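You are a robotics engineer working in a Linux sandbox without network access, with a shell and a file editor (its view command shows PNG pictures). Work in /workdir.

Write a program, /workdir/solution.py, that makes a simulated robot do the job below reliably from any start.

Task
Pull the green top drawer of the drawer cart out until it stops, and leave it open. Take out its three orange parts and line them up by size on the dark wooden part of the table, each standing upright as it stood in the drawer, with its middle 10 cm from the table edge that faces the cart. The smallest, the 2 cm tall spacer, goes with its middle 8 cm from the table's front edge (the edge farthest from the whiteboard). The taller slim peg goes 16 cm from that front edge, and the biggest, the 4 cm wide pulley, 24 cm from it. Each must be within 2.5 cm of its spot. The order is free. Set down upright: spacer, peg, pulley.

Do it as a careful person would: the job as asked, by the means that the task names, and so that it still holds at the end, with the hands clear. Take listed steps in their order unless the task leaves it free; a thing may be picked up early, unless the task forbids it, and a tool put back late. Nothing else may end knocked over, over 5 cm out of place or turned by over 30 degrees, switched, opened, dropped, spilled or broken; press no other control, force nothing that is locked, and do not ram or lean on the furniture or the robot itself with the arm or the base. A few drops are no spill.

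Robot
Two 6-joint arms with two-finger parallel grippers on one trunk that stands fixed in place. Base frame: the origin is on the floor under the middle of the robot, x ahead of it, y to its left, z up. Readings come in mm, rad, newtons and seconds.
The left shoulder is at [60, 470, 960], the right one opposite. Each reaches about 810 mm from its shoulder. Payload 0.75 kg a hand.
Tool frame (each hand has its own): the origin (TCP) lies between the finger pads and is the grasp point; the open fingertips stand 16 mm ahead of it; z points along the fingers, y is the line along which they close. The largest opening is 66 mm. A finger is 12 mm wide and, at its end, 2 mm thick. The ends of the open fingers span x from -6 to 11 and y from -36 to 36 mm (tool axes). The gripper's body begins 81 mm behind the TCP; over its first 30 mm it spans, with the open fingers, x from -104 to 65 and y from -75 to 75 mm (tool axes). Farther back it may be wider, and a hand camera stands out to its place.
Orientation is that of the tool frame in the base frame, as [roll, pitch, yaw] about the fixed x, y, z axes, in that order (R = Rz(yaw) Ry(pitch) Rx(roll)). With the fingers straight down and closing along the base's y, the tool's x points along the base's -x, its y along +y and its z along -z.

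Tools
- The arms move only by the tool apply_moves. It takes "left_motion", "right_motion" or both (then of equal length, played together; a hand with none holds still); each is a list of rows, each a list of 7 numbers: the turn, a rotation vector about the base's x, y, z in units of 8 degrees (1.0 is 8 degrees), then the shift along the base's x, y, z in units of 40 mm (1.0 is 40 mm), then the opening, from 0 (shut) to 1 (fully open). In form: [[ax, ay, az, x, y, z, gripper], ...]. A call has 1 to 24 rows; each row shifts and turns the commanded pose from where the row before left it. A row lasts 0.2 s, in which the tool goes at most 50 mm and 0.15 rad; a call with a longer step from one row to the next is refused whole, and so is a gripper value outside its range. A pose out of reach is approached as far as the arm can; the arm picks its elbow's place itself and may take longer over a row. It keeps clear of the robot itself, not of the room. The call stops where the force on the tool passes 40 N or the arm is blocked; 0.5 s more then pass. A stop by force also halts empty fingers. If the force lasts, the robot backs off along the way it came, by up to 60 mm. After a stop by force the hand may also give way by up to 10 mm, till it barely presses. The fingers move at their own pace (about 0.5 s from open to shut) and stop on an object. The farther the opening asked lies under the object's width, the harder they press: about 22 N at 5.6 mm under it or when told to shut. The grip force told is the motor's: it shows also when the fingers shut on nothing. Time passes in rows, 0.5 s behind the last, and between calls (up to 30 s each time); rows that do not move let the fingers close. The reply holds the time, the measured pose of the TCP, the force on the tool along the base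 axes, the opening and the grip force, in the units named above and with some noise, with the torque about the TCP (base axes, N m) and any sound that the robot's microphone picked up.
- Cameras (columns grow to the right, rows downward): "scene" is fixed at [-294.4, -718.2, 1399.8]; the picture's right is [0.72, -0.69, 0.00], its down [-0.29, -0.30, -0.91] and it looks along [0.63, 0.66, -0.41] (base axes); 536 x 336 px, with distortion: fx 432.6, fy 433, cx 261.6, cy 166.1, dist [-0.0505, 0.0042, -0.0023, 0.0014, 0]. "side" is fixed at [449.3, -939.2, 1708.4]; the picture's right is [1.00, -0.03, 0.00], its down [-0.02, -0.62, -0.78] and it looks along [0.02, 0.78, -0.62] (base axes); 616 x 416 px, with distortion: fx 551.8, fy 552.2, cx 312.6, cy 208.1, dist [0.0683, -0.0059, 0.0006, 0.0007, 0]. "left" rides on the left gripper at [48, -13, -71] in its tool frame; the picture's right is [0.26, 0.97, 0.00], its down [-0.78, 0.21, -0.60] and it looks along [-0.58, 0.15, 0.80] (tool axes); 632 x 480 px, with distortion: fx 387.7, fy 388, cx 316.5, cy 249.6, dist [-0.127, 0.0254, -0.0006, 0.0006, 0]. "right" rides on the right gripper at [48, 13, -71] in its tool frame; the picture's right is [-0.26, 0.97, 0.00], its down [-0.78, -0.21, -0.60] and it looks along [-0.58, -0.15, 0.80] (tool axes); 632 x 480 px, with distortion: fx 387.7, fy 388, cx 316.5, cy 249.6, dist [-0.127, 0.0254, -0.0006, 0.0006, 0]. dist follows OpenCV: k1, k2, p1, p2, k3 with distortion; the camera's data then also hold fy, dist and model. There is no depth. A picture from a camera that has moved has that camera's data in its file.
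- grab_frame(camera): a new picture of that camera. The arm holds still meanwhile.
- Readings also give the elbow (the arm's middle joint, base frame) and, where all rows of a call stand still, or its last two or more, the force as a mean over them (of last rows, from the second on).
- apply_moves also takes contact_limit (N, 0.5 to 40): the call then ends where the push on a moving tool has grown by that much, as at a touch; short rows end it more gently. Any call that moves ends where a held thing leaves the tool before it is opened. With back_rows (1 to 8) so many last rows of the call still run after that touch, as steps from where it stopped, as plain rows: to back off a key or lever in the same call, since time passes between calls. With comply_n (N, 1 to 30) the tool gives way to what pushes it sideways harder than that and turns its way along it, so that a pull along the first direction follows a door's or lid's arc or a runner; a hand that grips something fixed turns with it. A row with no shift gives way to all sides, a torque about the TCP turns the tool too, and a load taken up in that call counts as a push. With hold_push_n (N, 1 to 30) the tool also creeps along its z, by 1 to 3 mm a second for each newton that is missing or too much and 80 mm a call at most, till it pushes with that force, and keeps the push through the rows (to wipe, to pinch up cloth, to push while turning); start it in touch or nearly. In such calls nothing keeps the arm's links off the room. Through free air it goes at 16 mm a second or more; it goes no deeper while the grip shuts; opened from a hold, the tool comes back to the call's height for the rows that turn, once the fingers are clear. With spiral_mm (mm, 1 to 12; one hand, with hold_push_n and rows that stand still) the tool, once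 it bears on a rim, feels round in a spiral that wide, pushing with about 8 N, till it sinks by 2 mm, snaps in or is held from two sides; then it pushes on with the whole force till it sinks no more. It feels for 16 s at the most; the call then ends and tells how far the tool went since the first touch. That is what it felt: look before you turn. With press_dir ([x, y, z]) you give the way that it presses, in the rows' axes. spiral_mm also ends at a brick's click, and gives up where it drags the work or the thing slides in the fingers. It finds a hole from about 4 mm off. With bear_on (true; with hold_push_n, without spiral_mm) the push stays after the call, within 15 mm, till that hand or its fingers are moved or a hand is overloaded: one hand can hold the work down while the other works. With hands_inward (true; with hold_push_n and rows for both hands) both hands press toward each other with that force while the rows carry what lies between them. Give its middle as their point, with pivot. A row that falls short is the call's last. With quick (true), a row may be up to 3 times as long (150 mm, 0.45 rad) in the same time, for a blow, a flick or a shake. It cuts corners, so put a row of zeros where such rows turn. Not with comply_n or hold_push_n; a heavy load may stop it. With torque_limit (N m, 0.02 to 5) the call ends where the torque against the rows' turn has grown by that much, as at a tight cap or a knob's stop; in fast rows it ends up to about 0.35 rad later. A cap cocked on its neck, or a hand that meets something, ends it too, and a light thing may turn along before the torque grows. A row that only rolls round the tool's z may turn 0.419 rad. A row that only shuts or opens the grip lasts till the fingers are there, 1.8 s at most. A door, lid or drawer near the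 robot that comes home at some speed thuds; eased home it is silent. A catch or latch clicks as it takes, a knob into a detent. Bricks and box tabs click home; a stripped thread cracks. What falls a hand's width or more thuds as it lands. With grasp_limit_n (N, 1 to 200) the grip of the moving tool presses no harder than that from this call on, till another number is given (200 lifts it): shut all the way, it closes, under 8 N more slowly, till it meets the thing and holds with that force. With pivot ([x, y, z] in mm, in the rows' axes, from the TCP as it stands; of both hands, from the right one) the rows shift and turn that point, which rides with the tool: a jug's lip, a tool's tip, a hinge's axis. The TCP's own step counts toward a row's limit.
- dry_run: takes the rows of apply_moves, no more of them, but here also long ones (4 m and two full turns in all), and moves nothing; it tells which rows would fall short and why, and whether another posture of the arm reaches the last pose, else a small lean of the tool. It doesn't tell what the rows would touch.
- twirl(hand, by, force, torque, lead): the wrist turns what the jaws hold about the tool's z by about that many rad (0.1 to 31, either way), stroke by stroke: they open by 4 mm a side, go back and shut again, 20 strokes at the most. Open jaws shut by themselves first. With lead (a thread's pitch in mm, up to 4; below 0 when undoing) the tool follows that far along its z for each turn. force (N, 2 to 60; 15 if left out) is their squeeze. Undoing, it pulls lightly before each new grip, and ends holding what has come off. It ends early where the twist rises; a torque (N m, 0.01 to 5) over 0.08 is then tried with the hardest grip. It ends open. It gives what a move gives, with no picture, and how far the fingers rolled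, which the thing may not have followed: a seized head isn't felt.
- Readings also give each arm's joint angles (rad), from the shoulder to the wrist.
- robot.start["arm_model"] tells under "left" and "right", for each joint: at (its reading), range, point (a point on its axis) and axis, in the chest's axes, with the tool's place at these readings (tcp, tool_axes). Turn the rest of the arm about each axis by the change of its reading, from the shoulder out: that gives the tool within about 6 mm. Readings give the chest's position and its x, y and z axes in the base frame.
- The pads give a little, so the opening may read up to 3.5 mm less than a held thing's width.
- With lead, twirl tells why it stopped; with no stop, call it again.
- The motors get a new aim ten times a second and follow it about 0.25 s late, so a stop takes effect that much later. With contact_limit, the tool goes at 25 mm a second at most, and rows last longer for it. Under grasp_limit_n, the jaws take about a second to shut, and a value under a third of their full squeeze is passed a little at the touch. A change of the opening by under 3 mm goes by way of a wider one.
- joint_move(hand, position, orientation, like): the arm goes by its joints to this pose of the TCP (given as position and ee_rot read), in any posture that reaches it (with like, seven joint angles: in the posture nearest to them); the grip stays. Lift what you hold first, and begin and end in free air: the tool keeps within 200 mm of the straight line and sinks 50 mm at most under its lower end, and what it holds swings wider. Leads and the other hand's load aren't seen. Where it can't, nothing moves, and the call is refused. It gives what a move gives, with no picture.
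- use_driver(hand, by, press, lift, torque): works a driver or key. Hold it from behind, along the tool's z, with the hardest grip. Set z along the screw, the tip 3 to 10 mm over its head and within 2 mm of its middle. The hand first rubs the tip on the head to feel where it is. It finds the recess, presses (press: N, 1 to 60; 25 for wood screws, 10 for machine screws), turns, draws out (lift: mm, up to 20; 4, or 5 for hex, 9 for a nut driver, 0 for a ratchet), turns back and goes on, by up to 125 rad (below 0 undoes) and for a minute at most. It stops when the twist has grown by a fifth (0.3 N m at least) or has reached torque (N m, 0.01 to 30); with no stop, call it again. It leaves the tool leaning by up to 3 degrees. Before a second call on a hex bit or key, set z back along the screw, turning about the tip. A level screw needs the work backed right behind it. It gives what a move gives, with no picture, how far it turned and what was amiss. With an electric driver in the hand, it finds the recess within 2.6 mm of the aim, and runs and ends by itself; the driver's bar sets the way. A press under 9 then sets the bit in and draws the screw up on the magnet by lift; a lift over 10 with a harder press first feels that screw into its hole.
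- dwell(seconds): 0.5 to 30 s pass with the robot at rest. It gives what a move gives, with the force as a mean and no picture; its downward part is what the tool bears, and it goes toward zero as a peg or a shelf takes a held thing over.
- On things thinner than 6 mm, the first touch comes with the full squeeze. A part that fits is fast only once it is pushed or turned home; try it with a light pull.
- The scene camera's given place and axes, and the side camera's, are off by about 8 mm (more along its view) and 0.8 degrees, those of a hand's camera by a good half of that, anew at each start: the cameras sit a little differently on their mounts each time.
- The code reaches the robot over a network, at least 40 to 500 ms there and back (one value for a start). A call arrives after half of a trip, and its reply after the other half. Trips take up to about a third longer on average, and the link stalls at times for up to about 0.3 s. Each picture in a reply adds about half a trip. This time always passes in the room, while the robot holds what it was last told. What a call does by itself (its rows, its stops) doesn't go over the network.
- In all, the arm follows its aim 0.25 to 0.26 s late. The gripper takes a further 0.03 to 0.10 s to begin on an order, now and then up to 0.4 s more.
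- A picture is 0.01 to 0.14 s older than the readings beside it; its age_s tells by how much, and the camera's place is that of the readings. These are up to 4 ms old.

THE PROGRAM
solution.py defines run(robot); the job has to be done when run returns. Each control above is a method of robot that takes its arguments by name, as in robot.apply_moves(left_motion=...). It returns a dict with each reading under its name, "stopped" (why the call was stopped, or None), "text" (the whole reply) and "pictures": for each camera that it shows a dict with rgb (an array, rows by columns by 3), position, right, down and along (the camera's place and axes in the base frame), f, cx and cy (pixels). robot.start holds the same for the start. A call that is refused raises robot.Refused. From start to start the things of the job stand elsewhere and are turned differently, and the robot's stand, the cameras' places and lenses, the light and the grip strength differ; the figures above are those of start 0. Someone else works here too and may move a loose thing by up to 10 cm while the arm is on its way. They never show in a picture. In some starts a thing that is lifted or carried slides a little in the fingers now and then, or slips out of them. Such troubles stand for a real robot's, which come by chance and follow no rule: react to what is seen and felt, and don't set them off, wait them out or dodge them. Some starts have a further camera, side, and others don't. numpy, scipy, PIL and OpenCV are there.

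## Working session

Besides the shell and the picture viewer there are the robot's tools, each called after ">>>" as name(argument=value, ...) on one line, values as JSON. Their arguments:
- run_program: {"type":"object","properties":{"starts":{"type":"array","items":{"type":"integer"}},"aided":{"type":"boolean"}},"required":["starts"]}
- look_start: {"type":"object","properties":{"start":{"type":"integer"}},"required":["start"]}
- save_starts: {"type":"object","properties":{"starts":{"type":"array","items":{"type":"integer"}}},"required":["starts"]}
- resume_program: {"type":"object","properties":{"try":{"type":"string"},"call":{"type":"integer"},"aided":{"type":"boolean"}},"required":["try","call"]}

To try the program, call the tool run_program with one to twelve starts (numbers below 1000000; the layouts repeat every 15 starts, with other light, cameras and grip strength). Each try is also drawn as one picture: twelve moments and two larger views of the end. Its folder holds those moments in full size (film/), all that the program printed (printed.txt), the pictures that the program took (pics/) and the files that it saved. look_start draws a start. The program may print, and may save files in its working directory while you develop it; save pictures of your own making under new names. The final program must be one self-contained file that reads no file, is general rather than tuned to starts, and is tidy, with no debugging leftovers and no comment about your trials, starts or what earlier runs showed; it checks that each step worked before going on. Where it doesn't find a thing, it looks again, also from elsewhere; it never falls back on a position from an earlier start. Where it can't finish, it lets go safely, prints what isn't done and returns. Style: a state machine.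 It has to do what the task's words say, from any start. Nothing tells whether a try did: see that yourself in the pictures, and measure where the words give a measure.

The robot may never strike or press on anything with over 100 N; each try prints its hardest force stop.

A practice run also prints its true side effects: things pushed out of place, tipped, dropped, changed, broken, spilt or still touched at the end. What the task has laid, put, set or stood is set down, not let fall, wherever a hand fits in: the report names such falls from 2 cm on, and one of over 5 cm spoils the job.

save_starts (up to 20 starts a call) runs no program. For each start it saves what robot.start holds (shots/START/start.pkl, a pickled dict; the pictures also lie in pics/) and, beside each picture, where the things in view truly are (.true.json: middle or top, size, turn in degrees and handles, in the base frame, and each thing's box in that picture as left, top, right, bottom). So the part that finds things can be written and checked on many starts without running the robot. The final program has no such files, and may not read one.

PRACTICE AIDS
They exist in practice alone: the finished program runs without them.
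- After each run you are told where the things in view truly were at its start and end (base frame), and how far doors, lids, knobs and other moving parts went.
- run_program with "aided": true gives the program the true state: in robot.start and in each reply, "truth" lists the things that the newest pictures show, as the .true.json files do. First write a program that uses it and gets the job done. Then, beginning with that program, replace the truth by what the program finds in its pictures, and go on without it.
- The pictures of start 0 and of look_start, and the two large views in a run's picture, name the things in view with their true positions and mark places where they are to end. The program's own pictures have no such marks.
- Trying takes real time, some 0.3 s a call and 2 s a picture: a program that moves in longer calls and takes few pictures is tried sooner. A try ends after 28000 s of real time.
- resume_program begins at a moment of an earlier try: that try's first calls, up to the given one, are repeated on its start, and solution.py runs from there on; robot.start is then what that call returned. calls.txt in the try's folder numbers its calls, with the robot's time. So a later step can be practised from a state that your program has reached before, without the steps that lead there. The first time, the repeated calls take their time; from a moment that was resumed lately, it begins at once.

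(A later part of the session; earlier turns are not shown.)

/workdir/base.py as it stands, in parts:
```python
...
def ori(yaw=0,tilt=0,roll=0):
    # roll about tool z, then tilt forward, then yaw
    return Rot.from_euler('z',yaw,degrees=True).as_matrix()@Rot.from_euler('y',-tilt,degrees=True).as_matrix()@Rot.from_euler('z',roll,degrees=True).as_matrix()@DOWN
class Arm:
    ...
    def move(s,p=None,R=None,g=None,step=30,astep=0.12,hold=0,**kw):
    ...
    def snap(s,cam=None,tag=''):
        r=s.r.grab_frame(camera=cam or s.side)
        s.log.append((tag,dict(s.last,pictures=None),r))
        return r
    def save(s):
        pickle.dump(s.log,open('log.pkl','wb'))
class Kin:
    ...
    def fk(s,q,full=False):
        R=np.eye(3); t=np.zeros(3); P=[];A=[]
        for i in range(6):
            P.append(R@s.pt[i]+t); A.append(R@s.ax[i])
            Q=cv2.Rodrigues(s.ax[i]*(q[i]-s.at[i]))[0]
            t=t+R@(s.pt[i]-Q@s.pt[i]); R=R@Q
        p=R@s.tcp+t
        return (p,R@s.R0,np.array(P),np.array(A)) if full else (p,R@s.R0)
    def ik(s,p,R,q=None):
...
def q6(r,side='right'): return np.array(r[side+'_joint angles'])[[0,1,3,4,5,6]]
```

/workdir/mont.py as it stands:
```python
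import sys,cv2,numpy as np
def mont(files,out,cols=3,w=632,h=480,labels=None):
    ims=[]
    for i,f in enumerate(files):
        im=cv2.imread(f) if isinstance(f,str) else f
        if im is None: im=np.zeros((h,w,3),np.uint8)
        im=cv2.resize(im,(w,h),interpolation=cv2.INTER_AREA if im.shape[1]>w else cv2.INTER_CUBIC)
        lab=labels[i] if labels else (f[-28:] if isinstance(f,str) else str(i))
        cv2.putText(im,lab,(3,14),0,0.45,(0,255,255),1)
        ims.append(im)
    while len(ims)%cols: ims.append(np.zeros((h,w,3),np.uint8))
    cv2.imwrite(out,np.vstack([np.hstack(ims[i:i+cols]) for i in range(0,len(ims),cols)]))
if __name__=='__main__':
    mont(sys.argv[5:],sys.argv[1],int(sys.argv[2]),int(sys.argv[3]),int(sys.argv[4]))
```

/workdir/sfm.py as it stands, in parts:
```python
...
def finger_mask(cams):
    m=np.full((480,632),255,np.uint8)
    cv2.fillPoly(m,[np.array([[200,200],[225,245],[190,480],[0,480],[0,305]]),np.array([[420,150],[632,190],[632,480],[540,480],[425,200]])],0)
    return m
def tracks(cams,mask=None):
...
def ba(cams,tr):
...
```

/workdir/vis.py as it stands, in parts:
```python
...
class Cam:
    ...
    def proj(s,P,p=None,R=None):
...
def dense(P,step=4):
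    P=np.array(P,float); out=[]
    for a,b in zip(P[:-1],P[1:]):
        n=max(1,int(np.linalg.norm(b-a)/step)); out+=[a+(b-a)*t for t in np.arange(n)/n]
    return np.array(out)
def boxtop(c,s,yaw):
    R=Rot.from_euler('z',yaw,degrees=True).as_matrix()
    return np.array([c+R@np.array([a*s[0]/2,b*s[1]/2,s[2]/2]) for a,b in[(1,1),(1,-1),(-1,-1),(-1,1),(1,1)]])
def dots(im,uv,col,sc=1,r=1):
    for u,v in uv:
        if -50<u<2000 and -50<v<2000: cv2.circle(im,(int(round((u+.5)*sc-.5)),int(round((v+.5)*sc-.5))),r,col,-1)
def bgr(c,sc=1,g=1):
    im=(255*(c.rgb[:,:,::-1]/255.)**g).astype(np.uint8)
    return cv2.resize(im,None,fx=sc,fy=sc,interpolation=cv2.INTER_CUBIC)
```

```bash
cd /workdir; cat > t3.py <<'E'
from vis import *
from base import *
from scipy.optimize import least_squares
np.set_printoptions(suppress=True,linewidth=200,precision=2)
L=pickle.load(open('runs/003_start1/log.pkl','rb')); tr,P,R,X,(ci,pi,en)=pickle.load(open('runs/003_start1/ba.pkl','rb'))
S=pickle.load(open('shots/1/start.pkl','rb')); K=Kin(S)
idx=[0,1,13]+list(range(25,len(L)))
D=[]
for i in idx:
    tag,l,r=L[i]; c=Cam(r['pictures']['right']); q=q6(l); p,Rt,Pj,A=K.fk(q,True)
    coms=[(Pj[1]+Pj[2])/2,(Pj[2]+Pj[4])/2,p+Rt@[-10,0,-120]]; ms=[0.8,0.75,0.7]; first=[0,0,1,2,2,2]
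    tau=np.array([sum(A[j]@np.cross(coms[k]-Pj[j],[0,0,-9.81e-3*ms[k]]) for k in range(first[j],3)) for j in range(6)])
    D.append((c,q,p,Rt,tau,P[i],R[i]))
print(np.array([d[4] for d in D]).min(0),np.array([d[4] for d in D]).max(0))
def res(x,mode):
    out=[]
    G=Rot.from_rotvec(np.radians(x[3:6])).as_matrix()
    for c,q,p,Rt,tau,Pt,Rc in D:
        dq=np.radians(x[13:19]+x[19:25]*tau+x[25:31]*np.tanh(tau/0.05))
        a,B=K.fk(q+dq)
        cp=a+B@(Rt.T@(c.p-p)+x[7:10]); cR=B@Rot.from_rotvec(np.radians(x[10:13])).as_matrix()@Rt.T@c.R
        o=np.array([450,-200,1050]); cp=o+(1+x[6]/100)*G@(cp-o)+x[:3]; cR=G@cR
        out.append(np.r_[cp-Pt,10*np.degrees(Rot.from_matrix(cR@Rc.T).as_rotvec())])
    return np.r_[np.ravel(out),x/mode]
for nm,s in [('mount',[1e-4,1e-4,1e-4]),('+off',[10,1e-4,1e-4]),('+flex',[10,10,1e-4]),('+play',[10,10,10])]:
    mode=np.r_[[1e3]*7,[30]*3,[2]*3,[s[0]]*6,[s[1]]*6,[s[2]]*6]
    o=least_squares(res,np.zeros(31),args=(mode,)); e=o.fun[:-31].reshape(-1,6)
    print(nm,'rms mm',e[:,:3].std(0),'deg',e[:,3:].std(0)/10); x=o.x; print('  gauge',x[:7],'mount',x[7:13],'\n  off',x[13:19],'flex',x[19:25],'play',x[25:31])
E
python3 t3.py
```

```text
[ 0.    4.76  2.99 -0.16 -0.13 -0.03] [0.   8.4  3.46 0.17 0.35 0.03]
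mount rms mm [2.19 1.03 3.07] deg [0.48 0.14 0.47]
  gauge [ 8.23  0.6  -4.99  0.31  0.26 -1.59 -0.24] mount [ 7.63  0.08 -6.91 -0.01 -0.23 -2.03] 
  off [ 0. -0. -0. -0. -0. -0.] flex [ 0. -0. -0.  0. -0. -0.] play [-0. -0. -0. -0. -0. -0.]
+off rms mm [0.29 0.29 0.37] deg [0.03 0.03 0.03]
  gauge [ 4.36  2.59 -8.07  0.71  3.37 -2.06 -0.82] mount [ 7.92  2.02 -6.38 -0.28 -0.08 -0.12] 
  off [ 0.   -0.5   0.08 -2.41 -2.1  -1.83] flex [ 0. -0. -0.  0.  0.  0.] play [-0. -0.  0.  0.  0.  0.]
+flex rms mm [0.28 0.28 0.36] deg [0.03 0.03 0.02]
  gauge [ 4.16  2.5  -7.67  0.7   3.36 -2.05 -0.84] mount [ 7.92  2.   -6.35 -0.29 -0.09 -0.12] 
  off [-0.   -0.34  0.18 -2.4  -2.12 -1.83] flex [ 0.   -0.01 -0.04  0.19  0.03  0.37] play [-0. -0.  0.  0. -0.  0.]
+play rms mm [0.28 0.28 0.36] deg [0.03 0.03 0.02]
  gauge [ 4.16  2.5  -7.69  0.7   3.36 -2.05 -0.84] mount [ 7.91  2.   -6.35 -0.29 -0.09 -0.12] 
  off [-0.   -0.17  0.09 -2.4  -2.12 -1.83] flex [-0.   -0.02 -0.04  0.17  0.03 -1.03] play [ 0.   -0.17  0.09  0.   -0.    0.08]
```

```bash
cd /workdir; cat > cal0.py <<'E'
from vis import *
from base import *
from sfm import tracks
from scipy.optimize import least_squares
np.set_printoptions(suppress=True,linewidth=200,precision=2)
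def campose(K,q,c,x):
    a,A=K.fk(q); b,B=K.fk(q+np.radians(np.r_[0,x[:5]]))
    return b+B@(A.T@(c.p-a)+x[5:8]), B@cv2.Rodrigues(np.radians(x[8:11]))[0]@A.T@c.R
def calib(K,qs,cams,tr,sf=1e-3):
    ci=np.array([o[0] for t in tr for o in t]); pi=np.array([k for k,t in enumerate(tr) for o in t]); ob=np.array([o[1] for t in tr for o in t])
    st=np.flatnonzero(np.r_[1,np.diff(pi)]); w=np.ones(len(ci)); dist=np.full(len(ci),500.)
    sig=np.r_[1.5,1.5,3,3,3,6,6,6,.4,.4,.4,sf]
    def err(x):
        PR=[campose(K,q,c,x) for q,c in zip(qs,cams)]; P=np.array([a for a,_ in PR])[ci]; R=np.array([a for _,a in PR])[ci]
        o=np.c_[ob*(1+x[11]/100),np.ones(len(ob))]; o/=np.linalg.norm(o,axis=1)[:,None]
        d=np.einsum('nij,nj->ni',R,o); M=(np.eye(3)*(1+1e-9)-d[:,:,None]*d[:,None,:])*((w/dist)**2)[:,None,None]
        X=np.linalg.solve(np.add.reduceat(M,st),np.add.reduceat(M@P[:,:,None],st))[:,:,0]
        v=X[pi]-P; n=np.linalg.norm(v,axis=1)
        return 390*(v/n[:,None]-d),n,X
    x=np.zeros(12)
    for sc in [20,10,5,3,2,1.2,.8,.6,.6,.6,.6]:
        e,dist,X=err(x); en=np.linalg.norm(e,axis=1); w=1/(1+(en/sc/2)**2)/sc
        f=lambda x:np.r_[(err(x)[0]*w[:,None]).ravel(),x/sig]
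        f0=f(x); J=np.array([(f(x+1e-4*v)-f0)/1e-4 for v in np.eye(12)]).T
        x=x-np.linalg.lstsq(J,f0,rcond=None)[0]
    return x,np.median(en),np.sqrt(np.diag(np.linalg.inv(J.T@J))),X
if __name__=='__main__':
    L=pickle.load(open('runs/003_start1/log.pkl','rb')); tr=pickle.load(open('runs/003_start1/ba.pkl','rb'))[0]
    K=Kin(pickle.load(open('shots/1/start.pkl','rb')))
    cams=[Cam(r['pictures']['right']) for _,_,r in L]; qs=[q6(l) for _,l,_ in L]
    print(calib(K,qs,cams,tr,1)[:3])
    x,e,s,X=calib(K,qs,cams,tr); print(x,e,s); np.save('d1/x.npy',x)
    for k in range(3):
        ii=list(range(40+k,len(L),3))+[31,39]
        cs=[cams[i] for i in ii]; t=tracks(cs); y,e,s,_=calib(K,[qs[i] for i in ii],cs,t); print(len(t),y,e)
        for p,R in[([500,-200,800],ori(30,10)),([540,40,770],ori(47,38))]:
            q=K.ik(np.array(p),R)[0]; print('    ',K.fk(q+np.radians(np.r_[0,y[:5]]))[0]-K.fk(q+np.radians(np.r_[0,x[:5]]))[0])
    ims=[]
    for i in [1,31,39,44,52,56]:
        c=cams[i]; c.p,c.R=campose(K,qs[i],c,x); im=bgr(c); a,A=K.fk(qs[i]+np.radians(np.r_[0,x[:5]]))
        for P in [boxtop(np.array([717,-290,872]),[100,55,16],-90),boxtop(np.array([653,-175,727]),[50,38,50],-82),[[273,400,740],[273,-70,740],[600,-70,740]],[[633,-300,844],[633,-200,844]]]:
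            dots(im,c.proj(dense(P,8)),(255,255,0))
        dots(im,c.proj(a+np.array([[xx,yy,16] for xx in(-6,0,6) for yy in(-33,33)])@A.T),(0,0,255))
        ims.append(im)
    mont(ims,'v/a.png',3,560,425)
E
time python3 cal0.py
```

```text
(array([-0.41,  0.13, -2.4 , -2.21, -1.73,  8.08,  2.23, -7.61, -0.26, -0.01, -0.19, -0.25]), np.float64(0.425137720670021), array([0.01, 0.01, 0.01, 0.01, 0.03, 0.06, 0.02, 0.02, 0.  , 0.01, 0.03, 0.01]))
[-0.46  0.08 -2.41 -2.16 -2.19  7.5   2.61 -6.94 -0.26 -0.02  0.27 -0.  ] 0.42532634554490584 [0.01 0.01 0.   0.01 0.01 0.01 0.05 0.01 0.01 0.   0.01 0.  ]
153 [-0.64  0.25 -2.39 -2.21 -1.86  8.    2.18 -5.92 -0.24 -0.08 -0.06 -0.  ] 0.2456364527935061
     [-0.37 -0.17  0.84]
     [-0.06 -0.02  1.16]
174 [-0.3   0.36 -2.38 -2.4  -1.89  7.96  2.02 -6.07 -0.29 -0.03 -0.05 -0.  ] 0.2657163275857162
     [-1.25 -0.64 -2.76]
     [-0.85 -0.78 -3.49]
157 [-1.11  0.43 -2.4  -2.13 -1.94  7.9   1.93 -5.56 -0.33 -0.05 -0.03  0.  ] 0.25849800234874415
     [-0.48 -0.27  4.11]
     [0.25 0.28 5.43]
real	0m18.026s
user	0m22.415s
sys	0m0.389s
```

View /workdir/v/a.png

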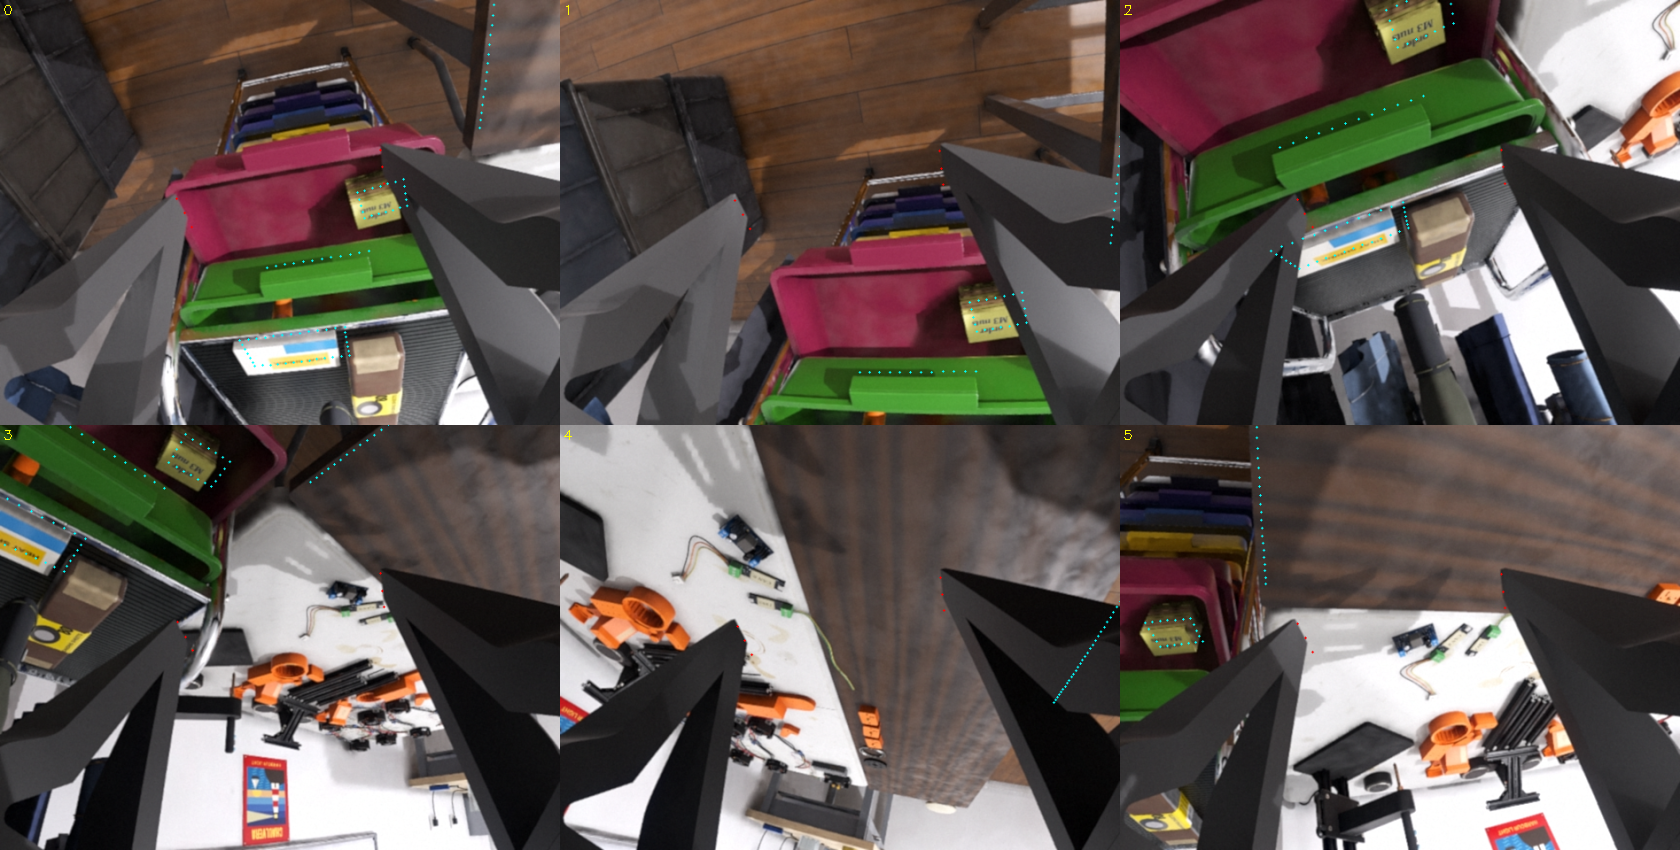

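```bash
cd /workdir; cat > t4.py <<'E'
from cal0 import *
from sfm import finger_mask
L=pickle.load(open('runs/003_start1/log.pkl','rb')); tr=pickle.load(open('runs/003_start1/ba.pkl','rb'))[0]
K=Kin(pickle.load(open('shots/1/start.pkl','rb')))
cams=[Cam(r['pictures']['right']) for _,_,r in L]; qs=[q6(l) for _,l,_ in L]
x,e,s,X=calib(K,qs,cams,tr)
n=np.array([len(t) for t in tr])
for z0,tol in[(0,40),(740,15),(880,10)]:
    Y=X[(abs(X[:,2]-z0)<tol)&(n>6)&(abs(X[:,1])<800)&(X[:,0]<1300)]
    o=least_squares(lambda a:a[0]+a[1]*(Y[:,0]-600)/57.3+a[2]*(Y[:,1]+100)/57.3-Y[:,2],[z0,0,0],loss='cauchy'); print(z0,len(Y),o.x,np.median(Y[:,2]))
for c,q in zip(cams,qs): c.p,c.R=campose(K,q,c,x)
fm=finger_mask(0)
def ortho(z,x0,x1,y0,y1,res,idx):
    gx,gy=np.meshgrid(np.arange(x1,x0,-res),np.arange(y1,y0,-res),indexing='ij'); G=np.c_[gx.ravel(),gy.ravel(),np.full(gx.size,z)]
    S=[]
    for i in idx:
        c=cams[i]; uv=c.proj(G).reshape(*gx.shape,2).astype(np.float32)
        im=cv2.remap(bgr(c,1,.7),uv,None,cv2.INTER_LINEAR).astype(np.float32); im[cv2.remap(fm,uv,None,cv2.INTER_NEAREST)==0]=np.nan; S.append(im)
    return np.nan_to_num(np.nanmean(S,0)).astype(np.uint8)
idx=[0,1,13,25,28,31,39]+list(range(40,65))
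ims=[]
for z in[842,846,850,854,858]:
    im=ortho(z,615,700,-420,-90,1/3,idx); cv2.putText(im,str(z),(5,20),0,.6,(0,255,255),1)
    for xx in range(620,700,10): cv2.line(im,(480,(700-xx)*3),(490,(700-xx)*3),(255,255,255)); cv2.putText(im,str(xx),(492,(700-xx)*3+4),0,.35,(255,255,255))
    for yy in range(-400,-90,20): cv2.line(im,((-90-yy)*3,245),((-90-yy)*3,255),(255,255,255)); cv2.putText(im,str(yy),((-90-yy)*3-15,240),0,.35,(255,255,255))
    ims.append(im)
cv2.imwrite('v/a.png',np.vstack(ims))
E
python3 t4.py 2>&1 | grep -v Warn
```

```text
0 92 [ 3.22 -2.19  0.65] -1.0619956037109066
740 113 [744.37  -0.17   1.21] 747.7803986586181
880 85 [879.47  -0.23  -1.23] 880.9680648442449
```

View /workdir/v/a.png

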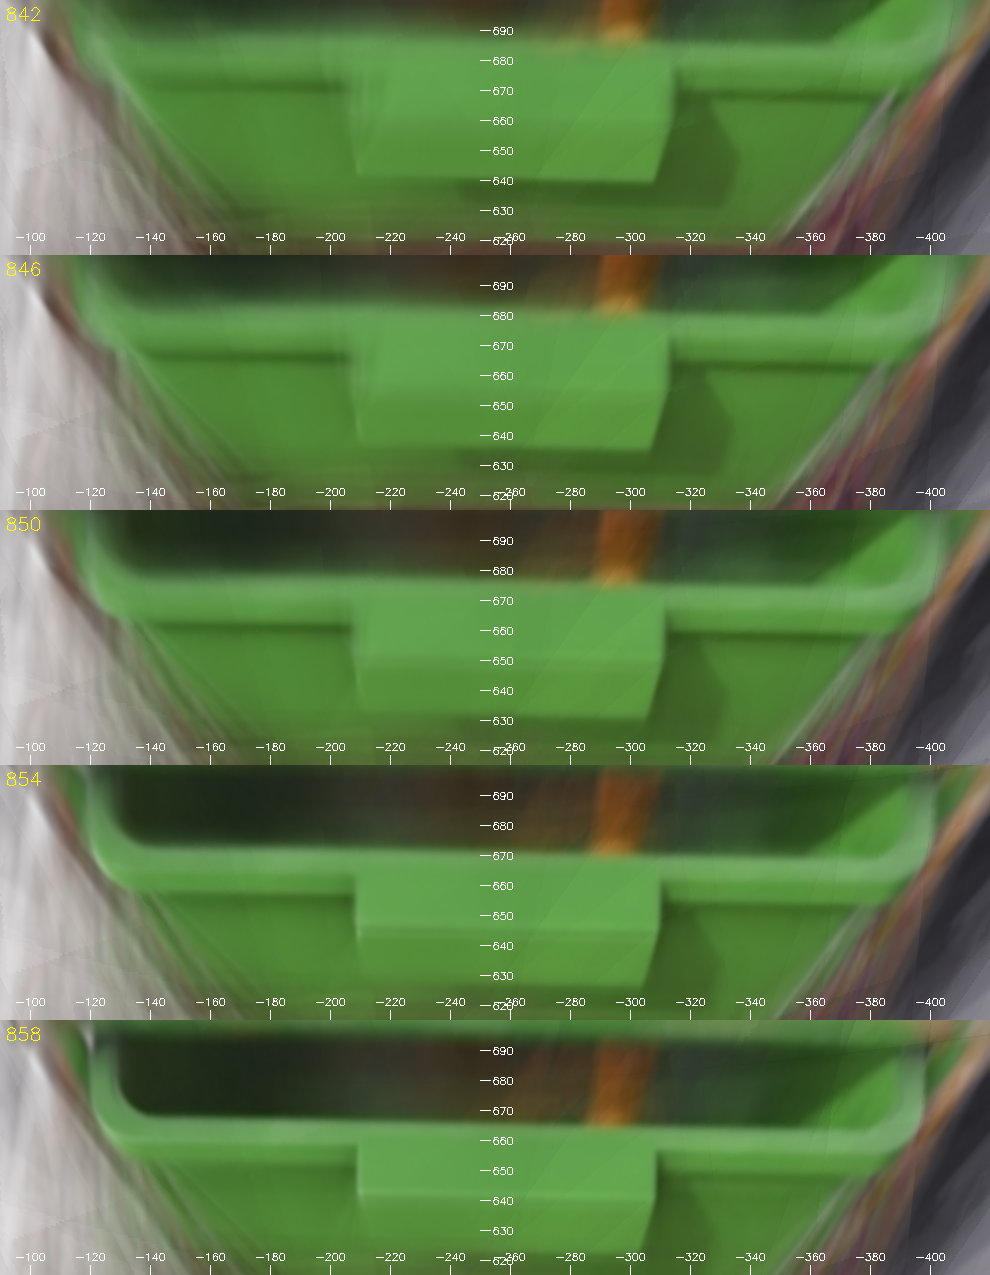

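```bash
cd /workdir; cat > t5.py <<'E'
from cal0 import *
L=pickle.load(open('runs/003_start1/log.pkl','rb'))
K=Kin(pickle.load(open('shots/1/start.pkl','rb'))); h=np.array([633,-250,844.])
T=[]
for t in [15,10,5,0,-5,-10,-20,-10,-5,0,5,10,15,25,35]: T.append((h+[-150+2*t,0,110],ori(25,t,-25)))
rng=np.random.default_rng(0); n=0
while n<25:
    p=h+rng.uniform([-250,-80,70],[-60,250,180]); az=np.degrees(np.arctan2(p[1]+470,p[0]-60))
    R=ori(az+rng.uniform(-20,20),rng.uniform(0,35),rng.uniform(-70,50)); q,e=K.ik(p,R)
    if e>0.1 or q[2]<0.5: continue
    n+=1; T.append((p,R))
for i in range(1,13):
    print(L[i][0],np.degrees(K.ik(h+[-170,0,130],ori(0,0))[0]-q6(L[i][1])))
for k in list(range(1,12,2))+list(range(15,len(T))):
    (p0,R0),(p,R)=T[k-1],T[k]; q=K.ik(p,R)[0]
    qb=K.ik(p+.2*(p0-p),Rot.from_rotvec(.2*Rot.from_matrix(R0@R.T).as_rotvec()).as_matrix()@R,q)[0]
    print('dir',np.degrees(q-qb).round(1),'cmd-read',np.degrees(q-q6(L[25+k][1])),'q1',np.degrees(q[1]).round())
E
python3 t5.py
```

```text
A j0 from 1 [-0.22  0.7  -0.85 -0.1   0.47 -0.15]
A j0 from -1 [ 0.19  0.7  -0.97 -0.1   0.47  0.13]
A j1 from 1 [ 0.13 -1.25 -1.14 -0.1   0.7   0.08]
A j1 from -1 [ 0.13  1.04 -0.74 -0.1   0.3   0.08]
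A j2 from 1 [ 0.01  0.92 -1.37 -0.15  0.35 -0.04]
A j2 from -1 [ 0.01  0.7  -0.45 -0.1   0.47 -0.04]
A j3 from 1 [ 0.01  0.7  -0.45 -0.15  0.35 -0.04]
A j3 from -1 [ 0.01  0.64 -0.57  0.13  0.35 -0.04]
A j4 from 1 [ 0.01  0.64 -0.57 -0.1   0.07 -0.04]
A j4 from -1 [ 0.01  0.52 -0.57 -0.1   0.58 -0.04]
A j5 from 1 [ 0.01  0.52 -0.45 -0.15  0.58 -0.15]
A j5 from -1 [ 0.13  0.52 -0.57 -0.15  0.58  0.48]
dir [ 0.1  0.3 -0.6  0.   1.3  0.1] cmd-read [ 0.19  0.91 -1.23 -0.26  0.78  0.33] q1 22.0
dir [ 0.1  0.3 -0.6  0.   1.2  0.1] cmd-read [ 0.07  1.01 -1.33  0.02  0.86  0.19] q1 25.0
dir [ 0.1  0.4 -0.5  0.1  1.1  0.1] cmd-read [ 0.16  0.98 -1.3  -0.09  0.92  0.08] q1 29.0
dir [-0.2 -0.8  1.  -0.2 -2.3 -0.2] cmd-read [-0.12 -1.54 -0.61 -0.2   0.64 -0.32] q1 29.0
dir [-0.1 -0.4  0.6 -0.  -1.2 -0.1] cmd-read [-0.16 -1.62 -0.3  -0.15  0.06 -0.22] q1 25.0
dir [-0.1 -0.3  0.6 -0.  -1.3 -0.1] cmd-read [-0.04 -1.44 -0.37 -0.37  0.09  0.33] q1 22.0
dir [ 1.9 -0.1  1.5 -4.5  0.6 -4.5] cmd-read [ 0.44 -1.59  0.32 -2.02 -0.1   2.06] q1 17.0
dir [ 1.2  2.  -4.4  4.7  0.2 11.3] cmd-read [ 0.03  0.9  -1.55  0.35  0.72 -0.02] q1 28.0
dir [-4.  -2.3  3.4 -4.5 -2.7 -3.7] cmd-read [ 0.11 -1.32 -0.39 -0.88  0.37  0.6 ] q1 12.0
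dir [ 3.9  1.4  0.8  0.2 -0.7 -1.8] cmd-read [ 0.39  0.77 -0.05 -0.62  0.12  0.71] q1 14.0
dir [-2.1  1.7 -6.6  3.   5.9 -8.2] cmd-read [ 0.21  0.05 -0.05 -0.99 -0.45  0.64] q1 16.0
dir [ 0.2  2.2 -0.1 -0.9 -0.9 10.7] cmd-read [ 0.39  0.98 -0.67 -0.62  0.4   1.  ] q1 25.0
dir [  3.1   5.9 -13.7  -1.    7.6   2.5] cmd-read [ 0.24  0.45 -1.02 -0.18  0.75  0.02] q1 40.0
dir [ -3.6  -1.2   4.   -0.4  -0.4 -11.7] cmd-read [ 0.26 -1.68 -0.27 -1.04 -0.03  0.38] q1 25.0
dir [ 6.1  0.2 -0.7 -8.  -2.7 24.9] cmd-read [-0.27 -1.11 -1.08  1.24  0.18 -0.87] q1 16.0
dir [-5.8  0.7 -0.   0.1  4.  -5.2] cmd-read [-0.47 -0.71 -0.37  0.65  0.5  -0.66] q1 11.0
dir [  0.2   0.9   0.4   0.   -1.8 -13.2] cmd-read [ 0.37  0.84 -0.19 -0.97 -0.22  0.63] q1 15.0
dir [ 4.2  5.4 -9.6 -1.3  2.4 -2.9] cmd-read [ 0.39  0.25 -0.46 -1.26 -0.23  0.77] q1 32.0
dir [-1.   1.9 -4.   1.2  2.1 -4.8] cmd-read [ 0.2  -0.15  0.11 -0.87 -0.59  0.61] q1 39.0
dir [-3.8  0.5 -2.2  0.3  2.5  4.1] cmd-read [ 0.2  -2.3   0.38 -0.97 -0.6   0.75] q1 34.0
dir [ 2.7  2.8 -5.   0.3  5.2 -2. ] cmd-read [ 0.33 -1.59  2.69 -0.92 -1.81  0.01] q1 42.0
dir [-0.9  3.5 -1.6  4.3 -7.  -8.1] cmd-read [ 0.18 -0.5   0.57 -1.05 -1.55  0.53] q1 51.0
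dir [ 1.7 -1.8 -1.1  1.6  6.1 17.2] cmd-read [ 0.03 -1.87 -1.29  0.17  0.82  0.03] q1 36.0
dir [ 0.6 -2.6  5.4 -4.4 -2.6 15.2] cmd-read [-0.37 -2.2   0.64  1.31 -0.95 -0.92] q1 15.0
dir [-2.9  2.2 -4.5  0.   1.3 -1.6] cmd-read [-0.35  0.3  -0.6   1.11 -0.03 -0.76] q1 22.0
dir [ 0.2 -0.3 -0.3  0.8  4.8 -8.3] cmd-read [-0.03 -1.52 -0.25  0.34  0.76 -0.42] q1 18.0
dir [-2.2  2.1  0.8 -0.5 -5.4 -4.6] cmd-read [ 0.    0.72 -0.73 -0.55  0.79  0.47] q1 25.0
dir [ 1.9  0.9 -1.7  0.5 -0.8 -3.3] cmd-read [ 0.17  0.63 -1.08 -0.74  0.19  0.59] q1 28.0
dir [-1.7 -0.5 -0.2  1.   0.6  9.4] cmd-read [-0.4  -1.91 -0.71  0.88  0.79 -0.31] q1 24.0
dir [  4.6   6.4 -10.1  -2.4   7.5 -16.1] cmd-read [ 0.42  0.14 -0.17 -1.13 -0.69  0.7 ] q1 43.0
dir [-2.3 -5.4  7.6 -0.3 -1.1  4. ] cmd-read [ 0.07 -1.52  0.84 -1.09 -1.08  1.42] q1 10.0
```

```bash
cd /workdir; cat base.py - > solution.py <<'E'
SWEEP=[(400,-260,1020,0,0),(450,-380,980,15,25),(480,-250,960,25,0),(500,-200,990,-5,-30),(420,-100,1000,15,-40),(330,-20,1000,5,-30),(300,80,980,20,-10),(240,-50,1000,0,20),(230,-200,1050,0,40),(330,-250,1020,-5,85),(450,-200,980,20,110),(430,-120,950,30,50),(350,-330,1100,20,30)]
def hand(x,y,tilt,head):
    az=np.degrees(np.arctan2(y+470,x-60)); return ori(az,tilt,head-az)
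def run(robot):
    import sys; out=sys.stdout; sys.stdout=open('moves.txt','w')
    a=Arm(robot); K=Kin(robot.start); l=Arm(robot,'left')
    l.move([330,400,1080],ori())
    for x,y,z,t,h in SWEEP:
        a.move([x,y,z],hand(x,y,t,h),hold=3); a.snap(tag='sweep')
    a.move([400,-250,1000],ori()); q=K.ik(a.cp,a.cR)[0]; E=[]
    for d in (.07,0,-.07,0):
        a.move(*K.fk(q+d*np.array([1,1,-1,1,1,1])),hold=2,step=10); E.append(np.degrees(q+d*np.array([1,1,-1,1,1,1])-q6(a.last)))
    print('band',((E[0]+E[3]-E[1]-E[2])/4).round(2),'bias',np.mean(E,0).round(2),file=out)
    if abs(robot.start['right_position'][0]-371.7)<1:
        l.move([400,130,1010],ori(-90,55),hold=3)
        for h in (0,90,-90,45):
            a.move([400,-130,950],ori(h,0),g=1 if h!=-90 else .3,hold=4); a.snap('left'); a.snap('scene')
    a.save(); sys.stdout.close(); sys.stdout=out
E
python3 -c "
from solution import *
K=Kin(pickle.load(open('shots/1/start.pkl','rb')))
for x,y,z,t,h in SWEEP:
    q,e=K.ik(np.array([x,y,z]),hand(x,y,t,h)); print(np.degrees(q).round(),round(e,1))
"
```

```text
[32.  8. 87.  0. 85. 32.] 0.0
[ 13.   0. 106.  -0.  58. -12.] 0.0
[ 28.  10. 101.   0.  45.  28.] 0.0
[ 32.  39.  44.   0. 102.  61.] 0.0
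[46. 22. 73.  0. 70. 86.] 0.0
[59. 32. 56.  0. 88. 89.] 0.0
[66. 38. 50.  0. 72. 76.] 0.0
[67. 20. 74.  0. 86. 47.] 0.0
[ 58.  -8. 101.   0.  87.  18.] 0.0
[ 39.   2.  96.  -0.  88. -46.] 0.0
[ 35.  11.  94.  -0.  55. -75.] 0.0
[43. 14. 98.  0. 38. -7.] 0.0
[ 26. -20. 105.   0.  75.  -4.] 0.0
```

>>> run_program(starts=[0,1,4,6,8,13], aided=true)

```text
start 0: the program ran to its end; ended at 53 s after 32 calls; force stops 0; side effects: cart drawer was not taken as far as it goes; picture: runs/004_start0/film.png
truly, at the start (base frame, mm): green cart drawer middle [865.0, -250.0, 800.0], slid to 26.0 (shut 0.0, open 260.0); long printed spacer middle [742.0, -197.0, 797.0], turned 56.0 degrees; work table top [813.0, 540.0, 740.0], turned -90.0 degrees; solid printed peg middle [761.0, -239.0, 809.0], turned -69.0 degrees; printed pulley middle [820.0, -192.0, 809.0], turned -92.0 degrees
truly, at the end (base frame, mm): green cart drawer middle [865.0, -250.0, 800.0], slid to 26.0 (shut 0.0, open 260.0); long printed spacer middle [742.0, -197.0, 797.0], turned 56.0 degrees; work table top [813.0, 540.0, 740.0], turned -90.0 degrees; solid printed peg middle [761.0, -239.0, 809.0], turned -69.0 degrees; printed pulley middle [820.0, -192.0, 809.0], turned -92.0 degrees; heat shrink pack middle [767.0, -290.0, 872.0], turned -90.0 degrees; sticky note block middle [703.0, -175.0, 727.0], turned -82.0 degrees; printed mount block middle [600.0, 520.0, 748.0], turned -87.0 degrees
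truly, parts that move: green cart drawer slides from 0 (shut) to 260 (open) mm: 26 at the start, 26 to 26 on the way, 26 at the end; upper maroon cart drawer slides from 0 (shut) to 260 (open) mm: 112 at the start, 112 to 112 on the way, 112 at the end; block three brass insert slides from 0 (shut) to 4 (open) mm: 0 at the start, 0 to 0 on the way, 0 at the end
band [ 0.06  1.02 -0.4   0.26  0.29  0.13] bias [ 0.1  -0.14 -0.69 -0.07  0.47  0.1 ]

start 1: the program ran to its end; ended at 75 s after 46 calls; force stops 0; side effects: cart drawer was not taken as far as it goes; picture: runs/004_start1/film.png
truly, at the start (base frame, mm): green cart drawer middle [815.0, -250.0, 800.0], slid to 26.0 (shut 0.0, open 260.0); long printed spacer middle [689.0, -151.0, 797.0], turned -131.0 degrees; work table top [763.0, 540.0, 740.0], turned -90.0 degrees; solid printed peg middle [722.0, -297.0, 809.0], turned 37.0 degrees; heat shrink pack middle [717.0, -290.0, 872.0], turned -90.0 degrees; voltage converter board middle [657.0, 126.0, 748.0], turned 118.0 degrees; sticky note block middle [653.0, -175.0, 727.0], turned -82.0 degrees; bus adapter board middle [662.0, 180.0, 746.0], turned -29.0 degrees
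truly, at the end (base frame, mm): green cart drawer middle [815.0, -250.0, 800.0], slid to 26.0 (shut 0.0, open 260.0); long printed spacer middle [689.0, -151.0, 797.0], turned -131.0 degrees; work table top [763.0, 540.0, 740.0], turned -90.0 degrees; solid printed peg middle [722.0, -297.0, 809.0], turned 37.0 degrees; printed pulley middle [799.0, -236.0, 809.0], turned -2.0 degrees; sticky note block middle [653.0, -175.0, 727.0], turned -82.0 degrees; heat shrink pack middle [717.0, -290.0, 872.0], turned -90.0 degrees; voltage converter board middle [657.0, 126.0, 748.0], turned 118.0 degrees; bus adapter board middle [662.0, 180.0, 746.0], turned -29.0 degrees; bus adapter board middle [661.0, 230.0, 746.0], turned 164.0 degrees; signal wire middle [594.0, 334.0, 741.0]; signal wire middle [596.0, 336.0, 741.0]; upper maroon cart drawer middle [729.0, -250.0, 715.0], slid to 112.0 (shut 0.0, open 260.0); signal wire middle [740.0, 148.0, 742.0]; signal wire middle [740.0, 155.0, 742.0]; signal wire middle [740.0, 161.0, 742.0]
truly, parts that move: green cart drawer slides from 0 (shut) to 260 (open) mm: 26 at the start, 26 to 26 on the way, 26 at the end; upper maroon cart drawer slides from 0 (shut) to 260 (open) mm: 112 at the start, 112 to 112 on the way, 112 at the end; block three brass insert slides from 0 (shut) to 4 (open) mm: 0 at the start, 0 to 0 on the way, 0 at the end; block two brass insert slides from 0 (shut) to 4 (open) mm: 0 at the start, 0 to 0 on the way, 0 at the end
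band [ 0.09  1.12 -0.6   0.14  0.43  0.17] bias [-0.04 -0.07 -0.57  0.11  0.37 -0.01]

start 4: the program ran to its end; ended at 57 s after 32 calls; force stops 0; side effects: cart drawer was not taken as far as it goes; picture: runs/004_start4/film.png
truly, at the start (base frame, mm): green cart drawer middle [815.0, -200.0, 800.0], slid to 26.0 (shut 0.0, open 260.0); work table top [763.0, 590.0, 740.0], turned -90.0 degrees; solid printed peg middle [756.0, -292.0, 809.0], turned 64.0 degrees; printed pulley middle [795.0, -176.0, 809.0], turned 54.0 degrees; heat shrink pack middle [717.0, -240.0, 872.0], turned -90.0 degrees; voltage converter board middle [657.0, 176.0, 748.0], turned 118.0 degrees; sticky note block middle [653.0, -125.0, 727.0], turned -82.0 degrees; bus adapter board middle [662.0, 230.0, 746.0], turned -29.0 degrees
truly, at the end (base frame, mm): green cart drawer middle [815.0, -200.0, 800.0], slid to 26.0 (shut 0.0, open 260.0); work table top [763.0, 590.0, 740.0], turned -90.0 degrees; solid printed peg middle [756.0, -292.0, 809.0], turned 64.0 degrees; printed pulley middle [795.0, -176.0, 809.0], turned 54.0 degrees; heat shrink pack middle [717.0, -240.0, 872.0], turned -90.0 degrees; sticky note block middle [653.0, -125.0, 727.0], turned -82.0 degrees; block three brass insert middle [550.0, 570.0, 757.0], slid to 0.0 (shut 0.0, open 4.0); signal wire middle [594.0, 384.0, 741.0]; signal wire middle [596.0, 386.0, 741.0]; printed mount block middle [550.0, 570.0, 748.0], turned -87.0 degrees; upper maroon cart drawer middle [729.0, -200.0, 715.0], slid to 112.0 (shut 0.0, open 260.0)
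truly, parts that move: green cart drawer slides from 0 (shut) to 260 (open) mm: 26 at the start, 26 to 26 on the way, 26 at the end; block three brass insert slides from 0 (shut) to 4 (open) mm: 0 at the start, 0 to 0 on the way, 0 at the end; upper maroon cart drawer slides from 0 (shut) to 260 (open) mm: 112 at the start, 112 to 112 on the way, 112 at the end
band [ 0.13  0.89 -0.36  0.2   0.26  0.06] bias [-0.03 -0.26 -0.48  0.07  0.5  -0.  ]

start 6: the program ran to its end; ended at 63 s after 32 calls; force stops 0; side effects: cart drawer was not taken as far as it goes; picture: runs/004_start6/film.png
truly, at the start (base frame, mm): green cart drawer middle [815.0, -250.0, 800.0], slid to 26.0 (shut 0.0, open 260.0); long printed spacer middle [731.0, -173.0, 797.0], turned -63.0 degrees; work table top [762.0, 540.0, 740.0], turned -90.0 degrees; solid printed peg middle [736.0, -302.0, 809.0], turned 143.0 degrees; printed pulley middle [797.0, -154.0, 809.0], turned 92.0 degrees; heat shrink pack middle [717.0, -290.0, 872.0], turned -90.0 degrees; voltage converter board middle [657.0, 126.0, 748.0], turned 118.0 degrees; sticky note block middle [653.0, -175.0, 727.0], turned -82.0 degrees; bus adapter board middle [662.0, 180.0, 746.0], turned -29.0 degrees
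truly, at the end (base frame, mm): green cart drawer middle [815.0, -250.0, 800.0], slid to 26.0 (shut 0.0, open 260.0); long printed spacer middle [731.0, -173.0, 797.0], turned -63.0 degrees; work table top [762.0, 540.0, 740.0], turned -90.0 degrees; solid printed peg middle [736.0, -302.0, 809.0], turned 143.0 degrees; printed pulley middle [797.0, -154.0, 809.0], turned 92.0 degrees; heat shrink pack middle [717.0, -290.0, 872.0], turned -90.0 degrees; sticky note block middle [653.0, -175.0, 727.0], turned -82.0 degrees; printed mount block middle [550.0, 520.0, 748.0], turned -87.0 degrees; upper maroon cart drawer middle [729.0, -250.0, 715.0], slid to 112.0 (shut 0.0, open 260.0); block two brass insert middle [550.0, 585.0, 757.0], slid to 0.0 (shut 0.0, open 4.0); signal wire middle [594.0, 334.0, 741.0]; signal wire middle [596.0, 336.0, 741.0]; sanding sheet pack middle [825.0, -205.0, 879.0], turned 180.0 degrees; printed mount block middle [550.0, 585.0, 748.0], turned -95.0 degrees
truly, parts that move: green cart drawer slides from 0 (shut) to 260 (open) mm: 26 at the start, 26 to 26 on the way, 26 at the end; block two brass insert slides from 0 (shut) to 4 (open) mm: 0 at the start, 0 to 0 on the way, 0 at the end; upper maroon cart drawer slides from 0 (shut) to 260 (open) mm: 112 at the start, 112 to 112 on the way, 112 at the end; lower maroon cart drawer slides from 0 (shut) to 260 (open) mm: 60 at the start, 60 to 60 on the way, 60 at the end
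band [ 0.1   1.16 -0.36  0.14  0.1   0.2 ] bias [-0.08 -0.49 -0.28  0.16  0.26 -0.09]

start 8: the program ran to its end; ended at 51 s after 32 calls; force stops 0; side effects: cart drawer was not taken as far as it goes; picture: runs/004_start8/film.png
truly, at the start (base frame, mm): green cart drawer middle [815.0, -300.0, 800.0], slid to 26.0 (shut 0.0, open 260.0); long printed spacer middle [700.0, -217.0, 797.0], turned -99.0 degrees; work table top [763.0, 490.0, 740.0], turned -90.0 degrees; solid printed peg middle [694.0, -286.0, 809.0], turned 18.0 degrees; printed pulley middle [763.0, -229.0, 809.0], turned -8.0 degrees; voltage converter board middle [657.0, 76.0, 748.0], turned 118.0 degrees; bus adapter board middle [662.0, 130.0, 746.0], turned -29.0 degrees; bus adapter board middle [661.0, 180.0, 746.0], turned 164.0 degrees; signal wire middle [594.0, 284.0, 741.0]; heat shrink pack middle [717.0, -340.0, 872.0], turned -90.0 degrees; signal wire middle [596.0, 286.0, 741.0]
truly, at the end (base frame, mm): green cart drawer middle [815.0, -300.0, 800.0], slid to 26.0 (shut 0.0, open 260.0); long printed spacer middle [700.0, -217.0, 797.0], turned -99.0 degrees; work table top [763.0, 490.0, 740.0], turned -90.0 degrees; solid printed peg middle [694.0, -286.0, 809.0], turned 18.0 degrees; printed pulley middle [763.0, -229.0, 809.0], turned -8.0 degrees; heat shrink pack middle [717.0, -340.0, 872.0], turned -90.0 degrees; sticky note block middle [653.0, -225.0, 727.0], turned -82.0 degrees; printed mount block middle [550.0, 470.0, 748.0], turned -87.0 degrees; printed mount block middle [550.0, 535.0, 748.0], turned -95.0 degrees; upper maroon cart drawer middle [729.0, -300.0, 715.0], slid to 112.0 (shut 0.0, open 260.0); sanding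 sheet pack middle [825.0, -255.0, 879.0], turned 180.0 degrees; printed mount block middle [550.0, 600.0, 748.0], turned -86.0 degrees
truly, parts that move: green cart drawer slides from 0 (shut) to 260 (open) mm: 26 at the start, 26 to 26 on the way, 26 at the end; upper maroon cart drawer slides from 0 (shut) to 260 (open) mm: 112 at the start, 112 to 112 on the way, 112 at the end; lower maroon cart drawer slides from 0 (shut) to 260 (open) mm: 60 at the start, 60 to 60 on the way, 60 at the end; block three brass insert slides from 0 (shut) to 4 (open) mm: 0 at the start, 0 to 0 on the way, 0 at the end
band [ 0.04  0.99 -0.43  0.24  0.26  0.23] bias [ 0.01 -0.58 -0.38  0.12  0.31  0.11]

start 13: the program ran to its end; ended at 50 s after 32 calls; force stops 0; side effects: cart drawer was not taken as far as it goes; picture: runs/004_start13/film.png
truly, at the start (base frame, mm): green cart drawer middle [815.0, -250.0, 800.0], slid to 26.0 (shut 0.0, open 260.0); work table top [763.0, 540.0, 740.0], turned -90.0 degrees; solid printed peg middle [764.0, -308.0, 809.0], turned -18.0 degrees; printed pulley middle [820.0, -204.0, 809.0], turned 59.0 degrees; voltage converter board middle [657.0, 126.0, 748.0], turned 118.0 degrees; heat shrink pack middle [717.0, -290.0, 872.0], turned -90.0 degrees; bus adapter board middle [662.0, 180.0, 746.0], turned -29.0 degrees; bus adapter board middle [661.0, 230.0, 746.0], turned 164.0 degrees; sticky note block middle [653.0, -175.0, 727.0], turned -82.0 degrees; signal wire middle [594.0, 334.0, 741.0]; signal wire middle [596.0, 336.0, 741.0]
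truly, at the end (base frame, mm): green cart drawer middle [815.0, -250.0, 800.0], slid to 26.0 (shut 0.0, open 260.0); work table top [763.0, 540.0, 740.0], turned -90.0 degrees; solid printed peg middle [764.0, -308.0, 809.0], turned -18.0 degrees; printed pulley middle [820.0, -204.0, 809.0], turned 59.0 degrees; heat shrink pack middle [717.0, -290.0, 872.0], turned -90.0 degrees; sticky note block middle [653.0, -175.0, 727.0], turned -82.0 degrees; printed mount block middle [550.0, 520.0, 748.0], turned -87.0 degrees; upper maroon cart drawer middle [729.0, -250.0, 715.0], slid to 112.0 (shut 0.0, open 260.0); signal wire middle [594.0, 334.0, 741.0]; signal wire middle [596.0, 336.0, 741.0]; printed mount block middle [550.0, 585.0, 748.0], turned -95.0 degrees; sanding sheet pack middle [825.0, -205.0, 879.0], turned 180.0 degrees
truly, parts that move: green cart drawer slides from 0 (shut) to 260 (open) mm: 26 at the start, 26 to 26 on the way, 26 at the end; upper maroon cart drawer slides from 0 (shut) to 260 (open) mm: 112 at the start, 112 to 112 on the way, 112 at the end; block three brass insert slides from 0 (shut) to 4 (open) mm: 0 at the start, 0 to 0 on the way, 0 at the end
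band [ 0.03  1.02 -0.46  0.26  0.24  0.14] bias [ 0.06 -0.65 -0.11  0.02  0.35  0.1 ]
```

```bash
cd /workdir; cat > t6.py <<'E'
from cal0 import *
L=pickle.load(open('runs/004_start1/log.pkl','rb'))
ims=[bgr(Cam(r['pictures']['left']),1,.6) for _,_,r in L if 'left' in r['pictures']]
mont([im[::-1,::-1].copy() for im in ims],'v/a.png',2,632,480)
L=pickle.load(open('runs/004_start6/log.pkl','rb'))
mont([bgr(Cam(r['pictures']['right'])) for _,_,r in L],'v/b.png',5,316,240)
E
python3 t6.py
```

```text
(no output)
```

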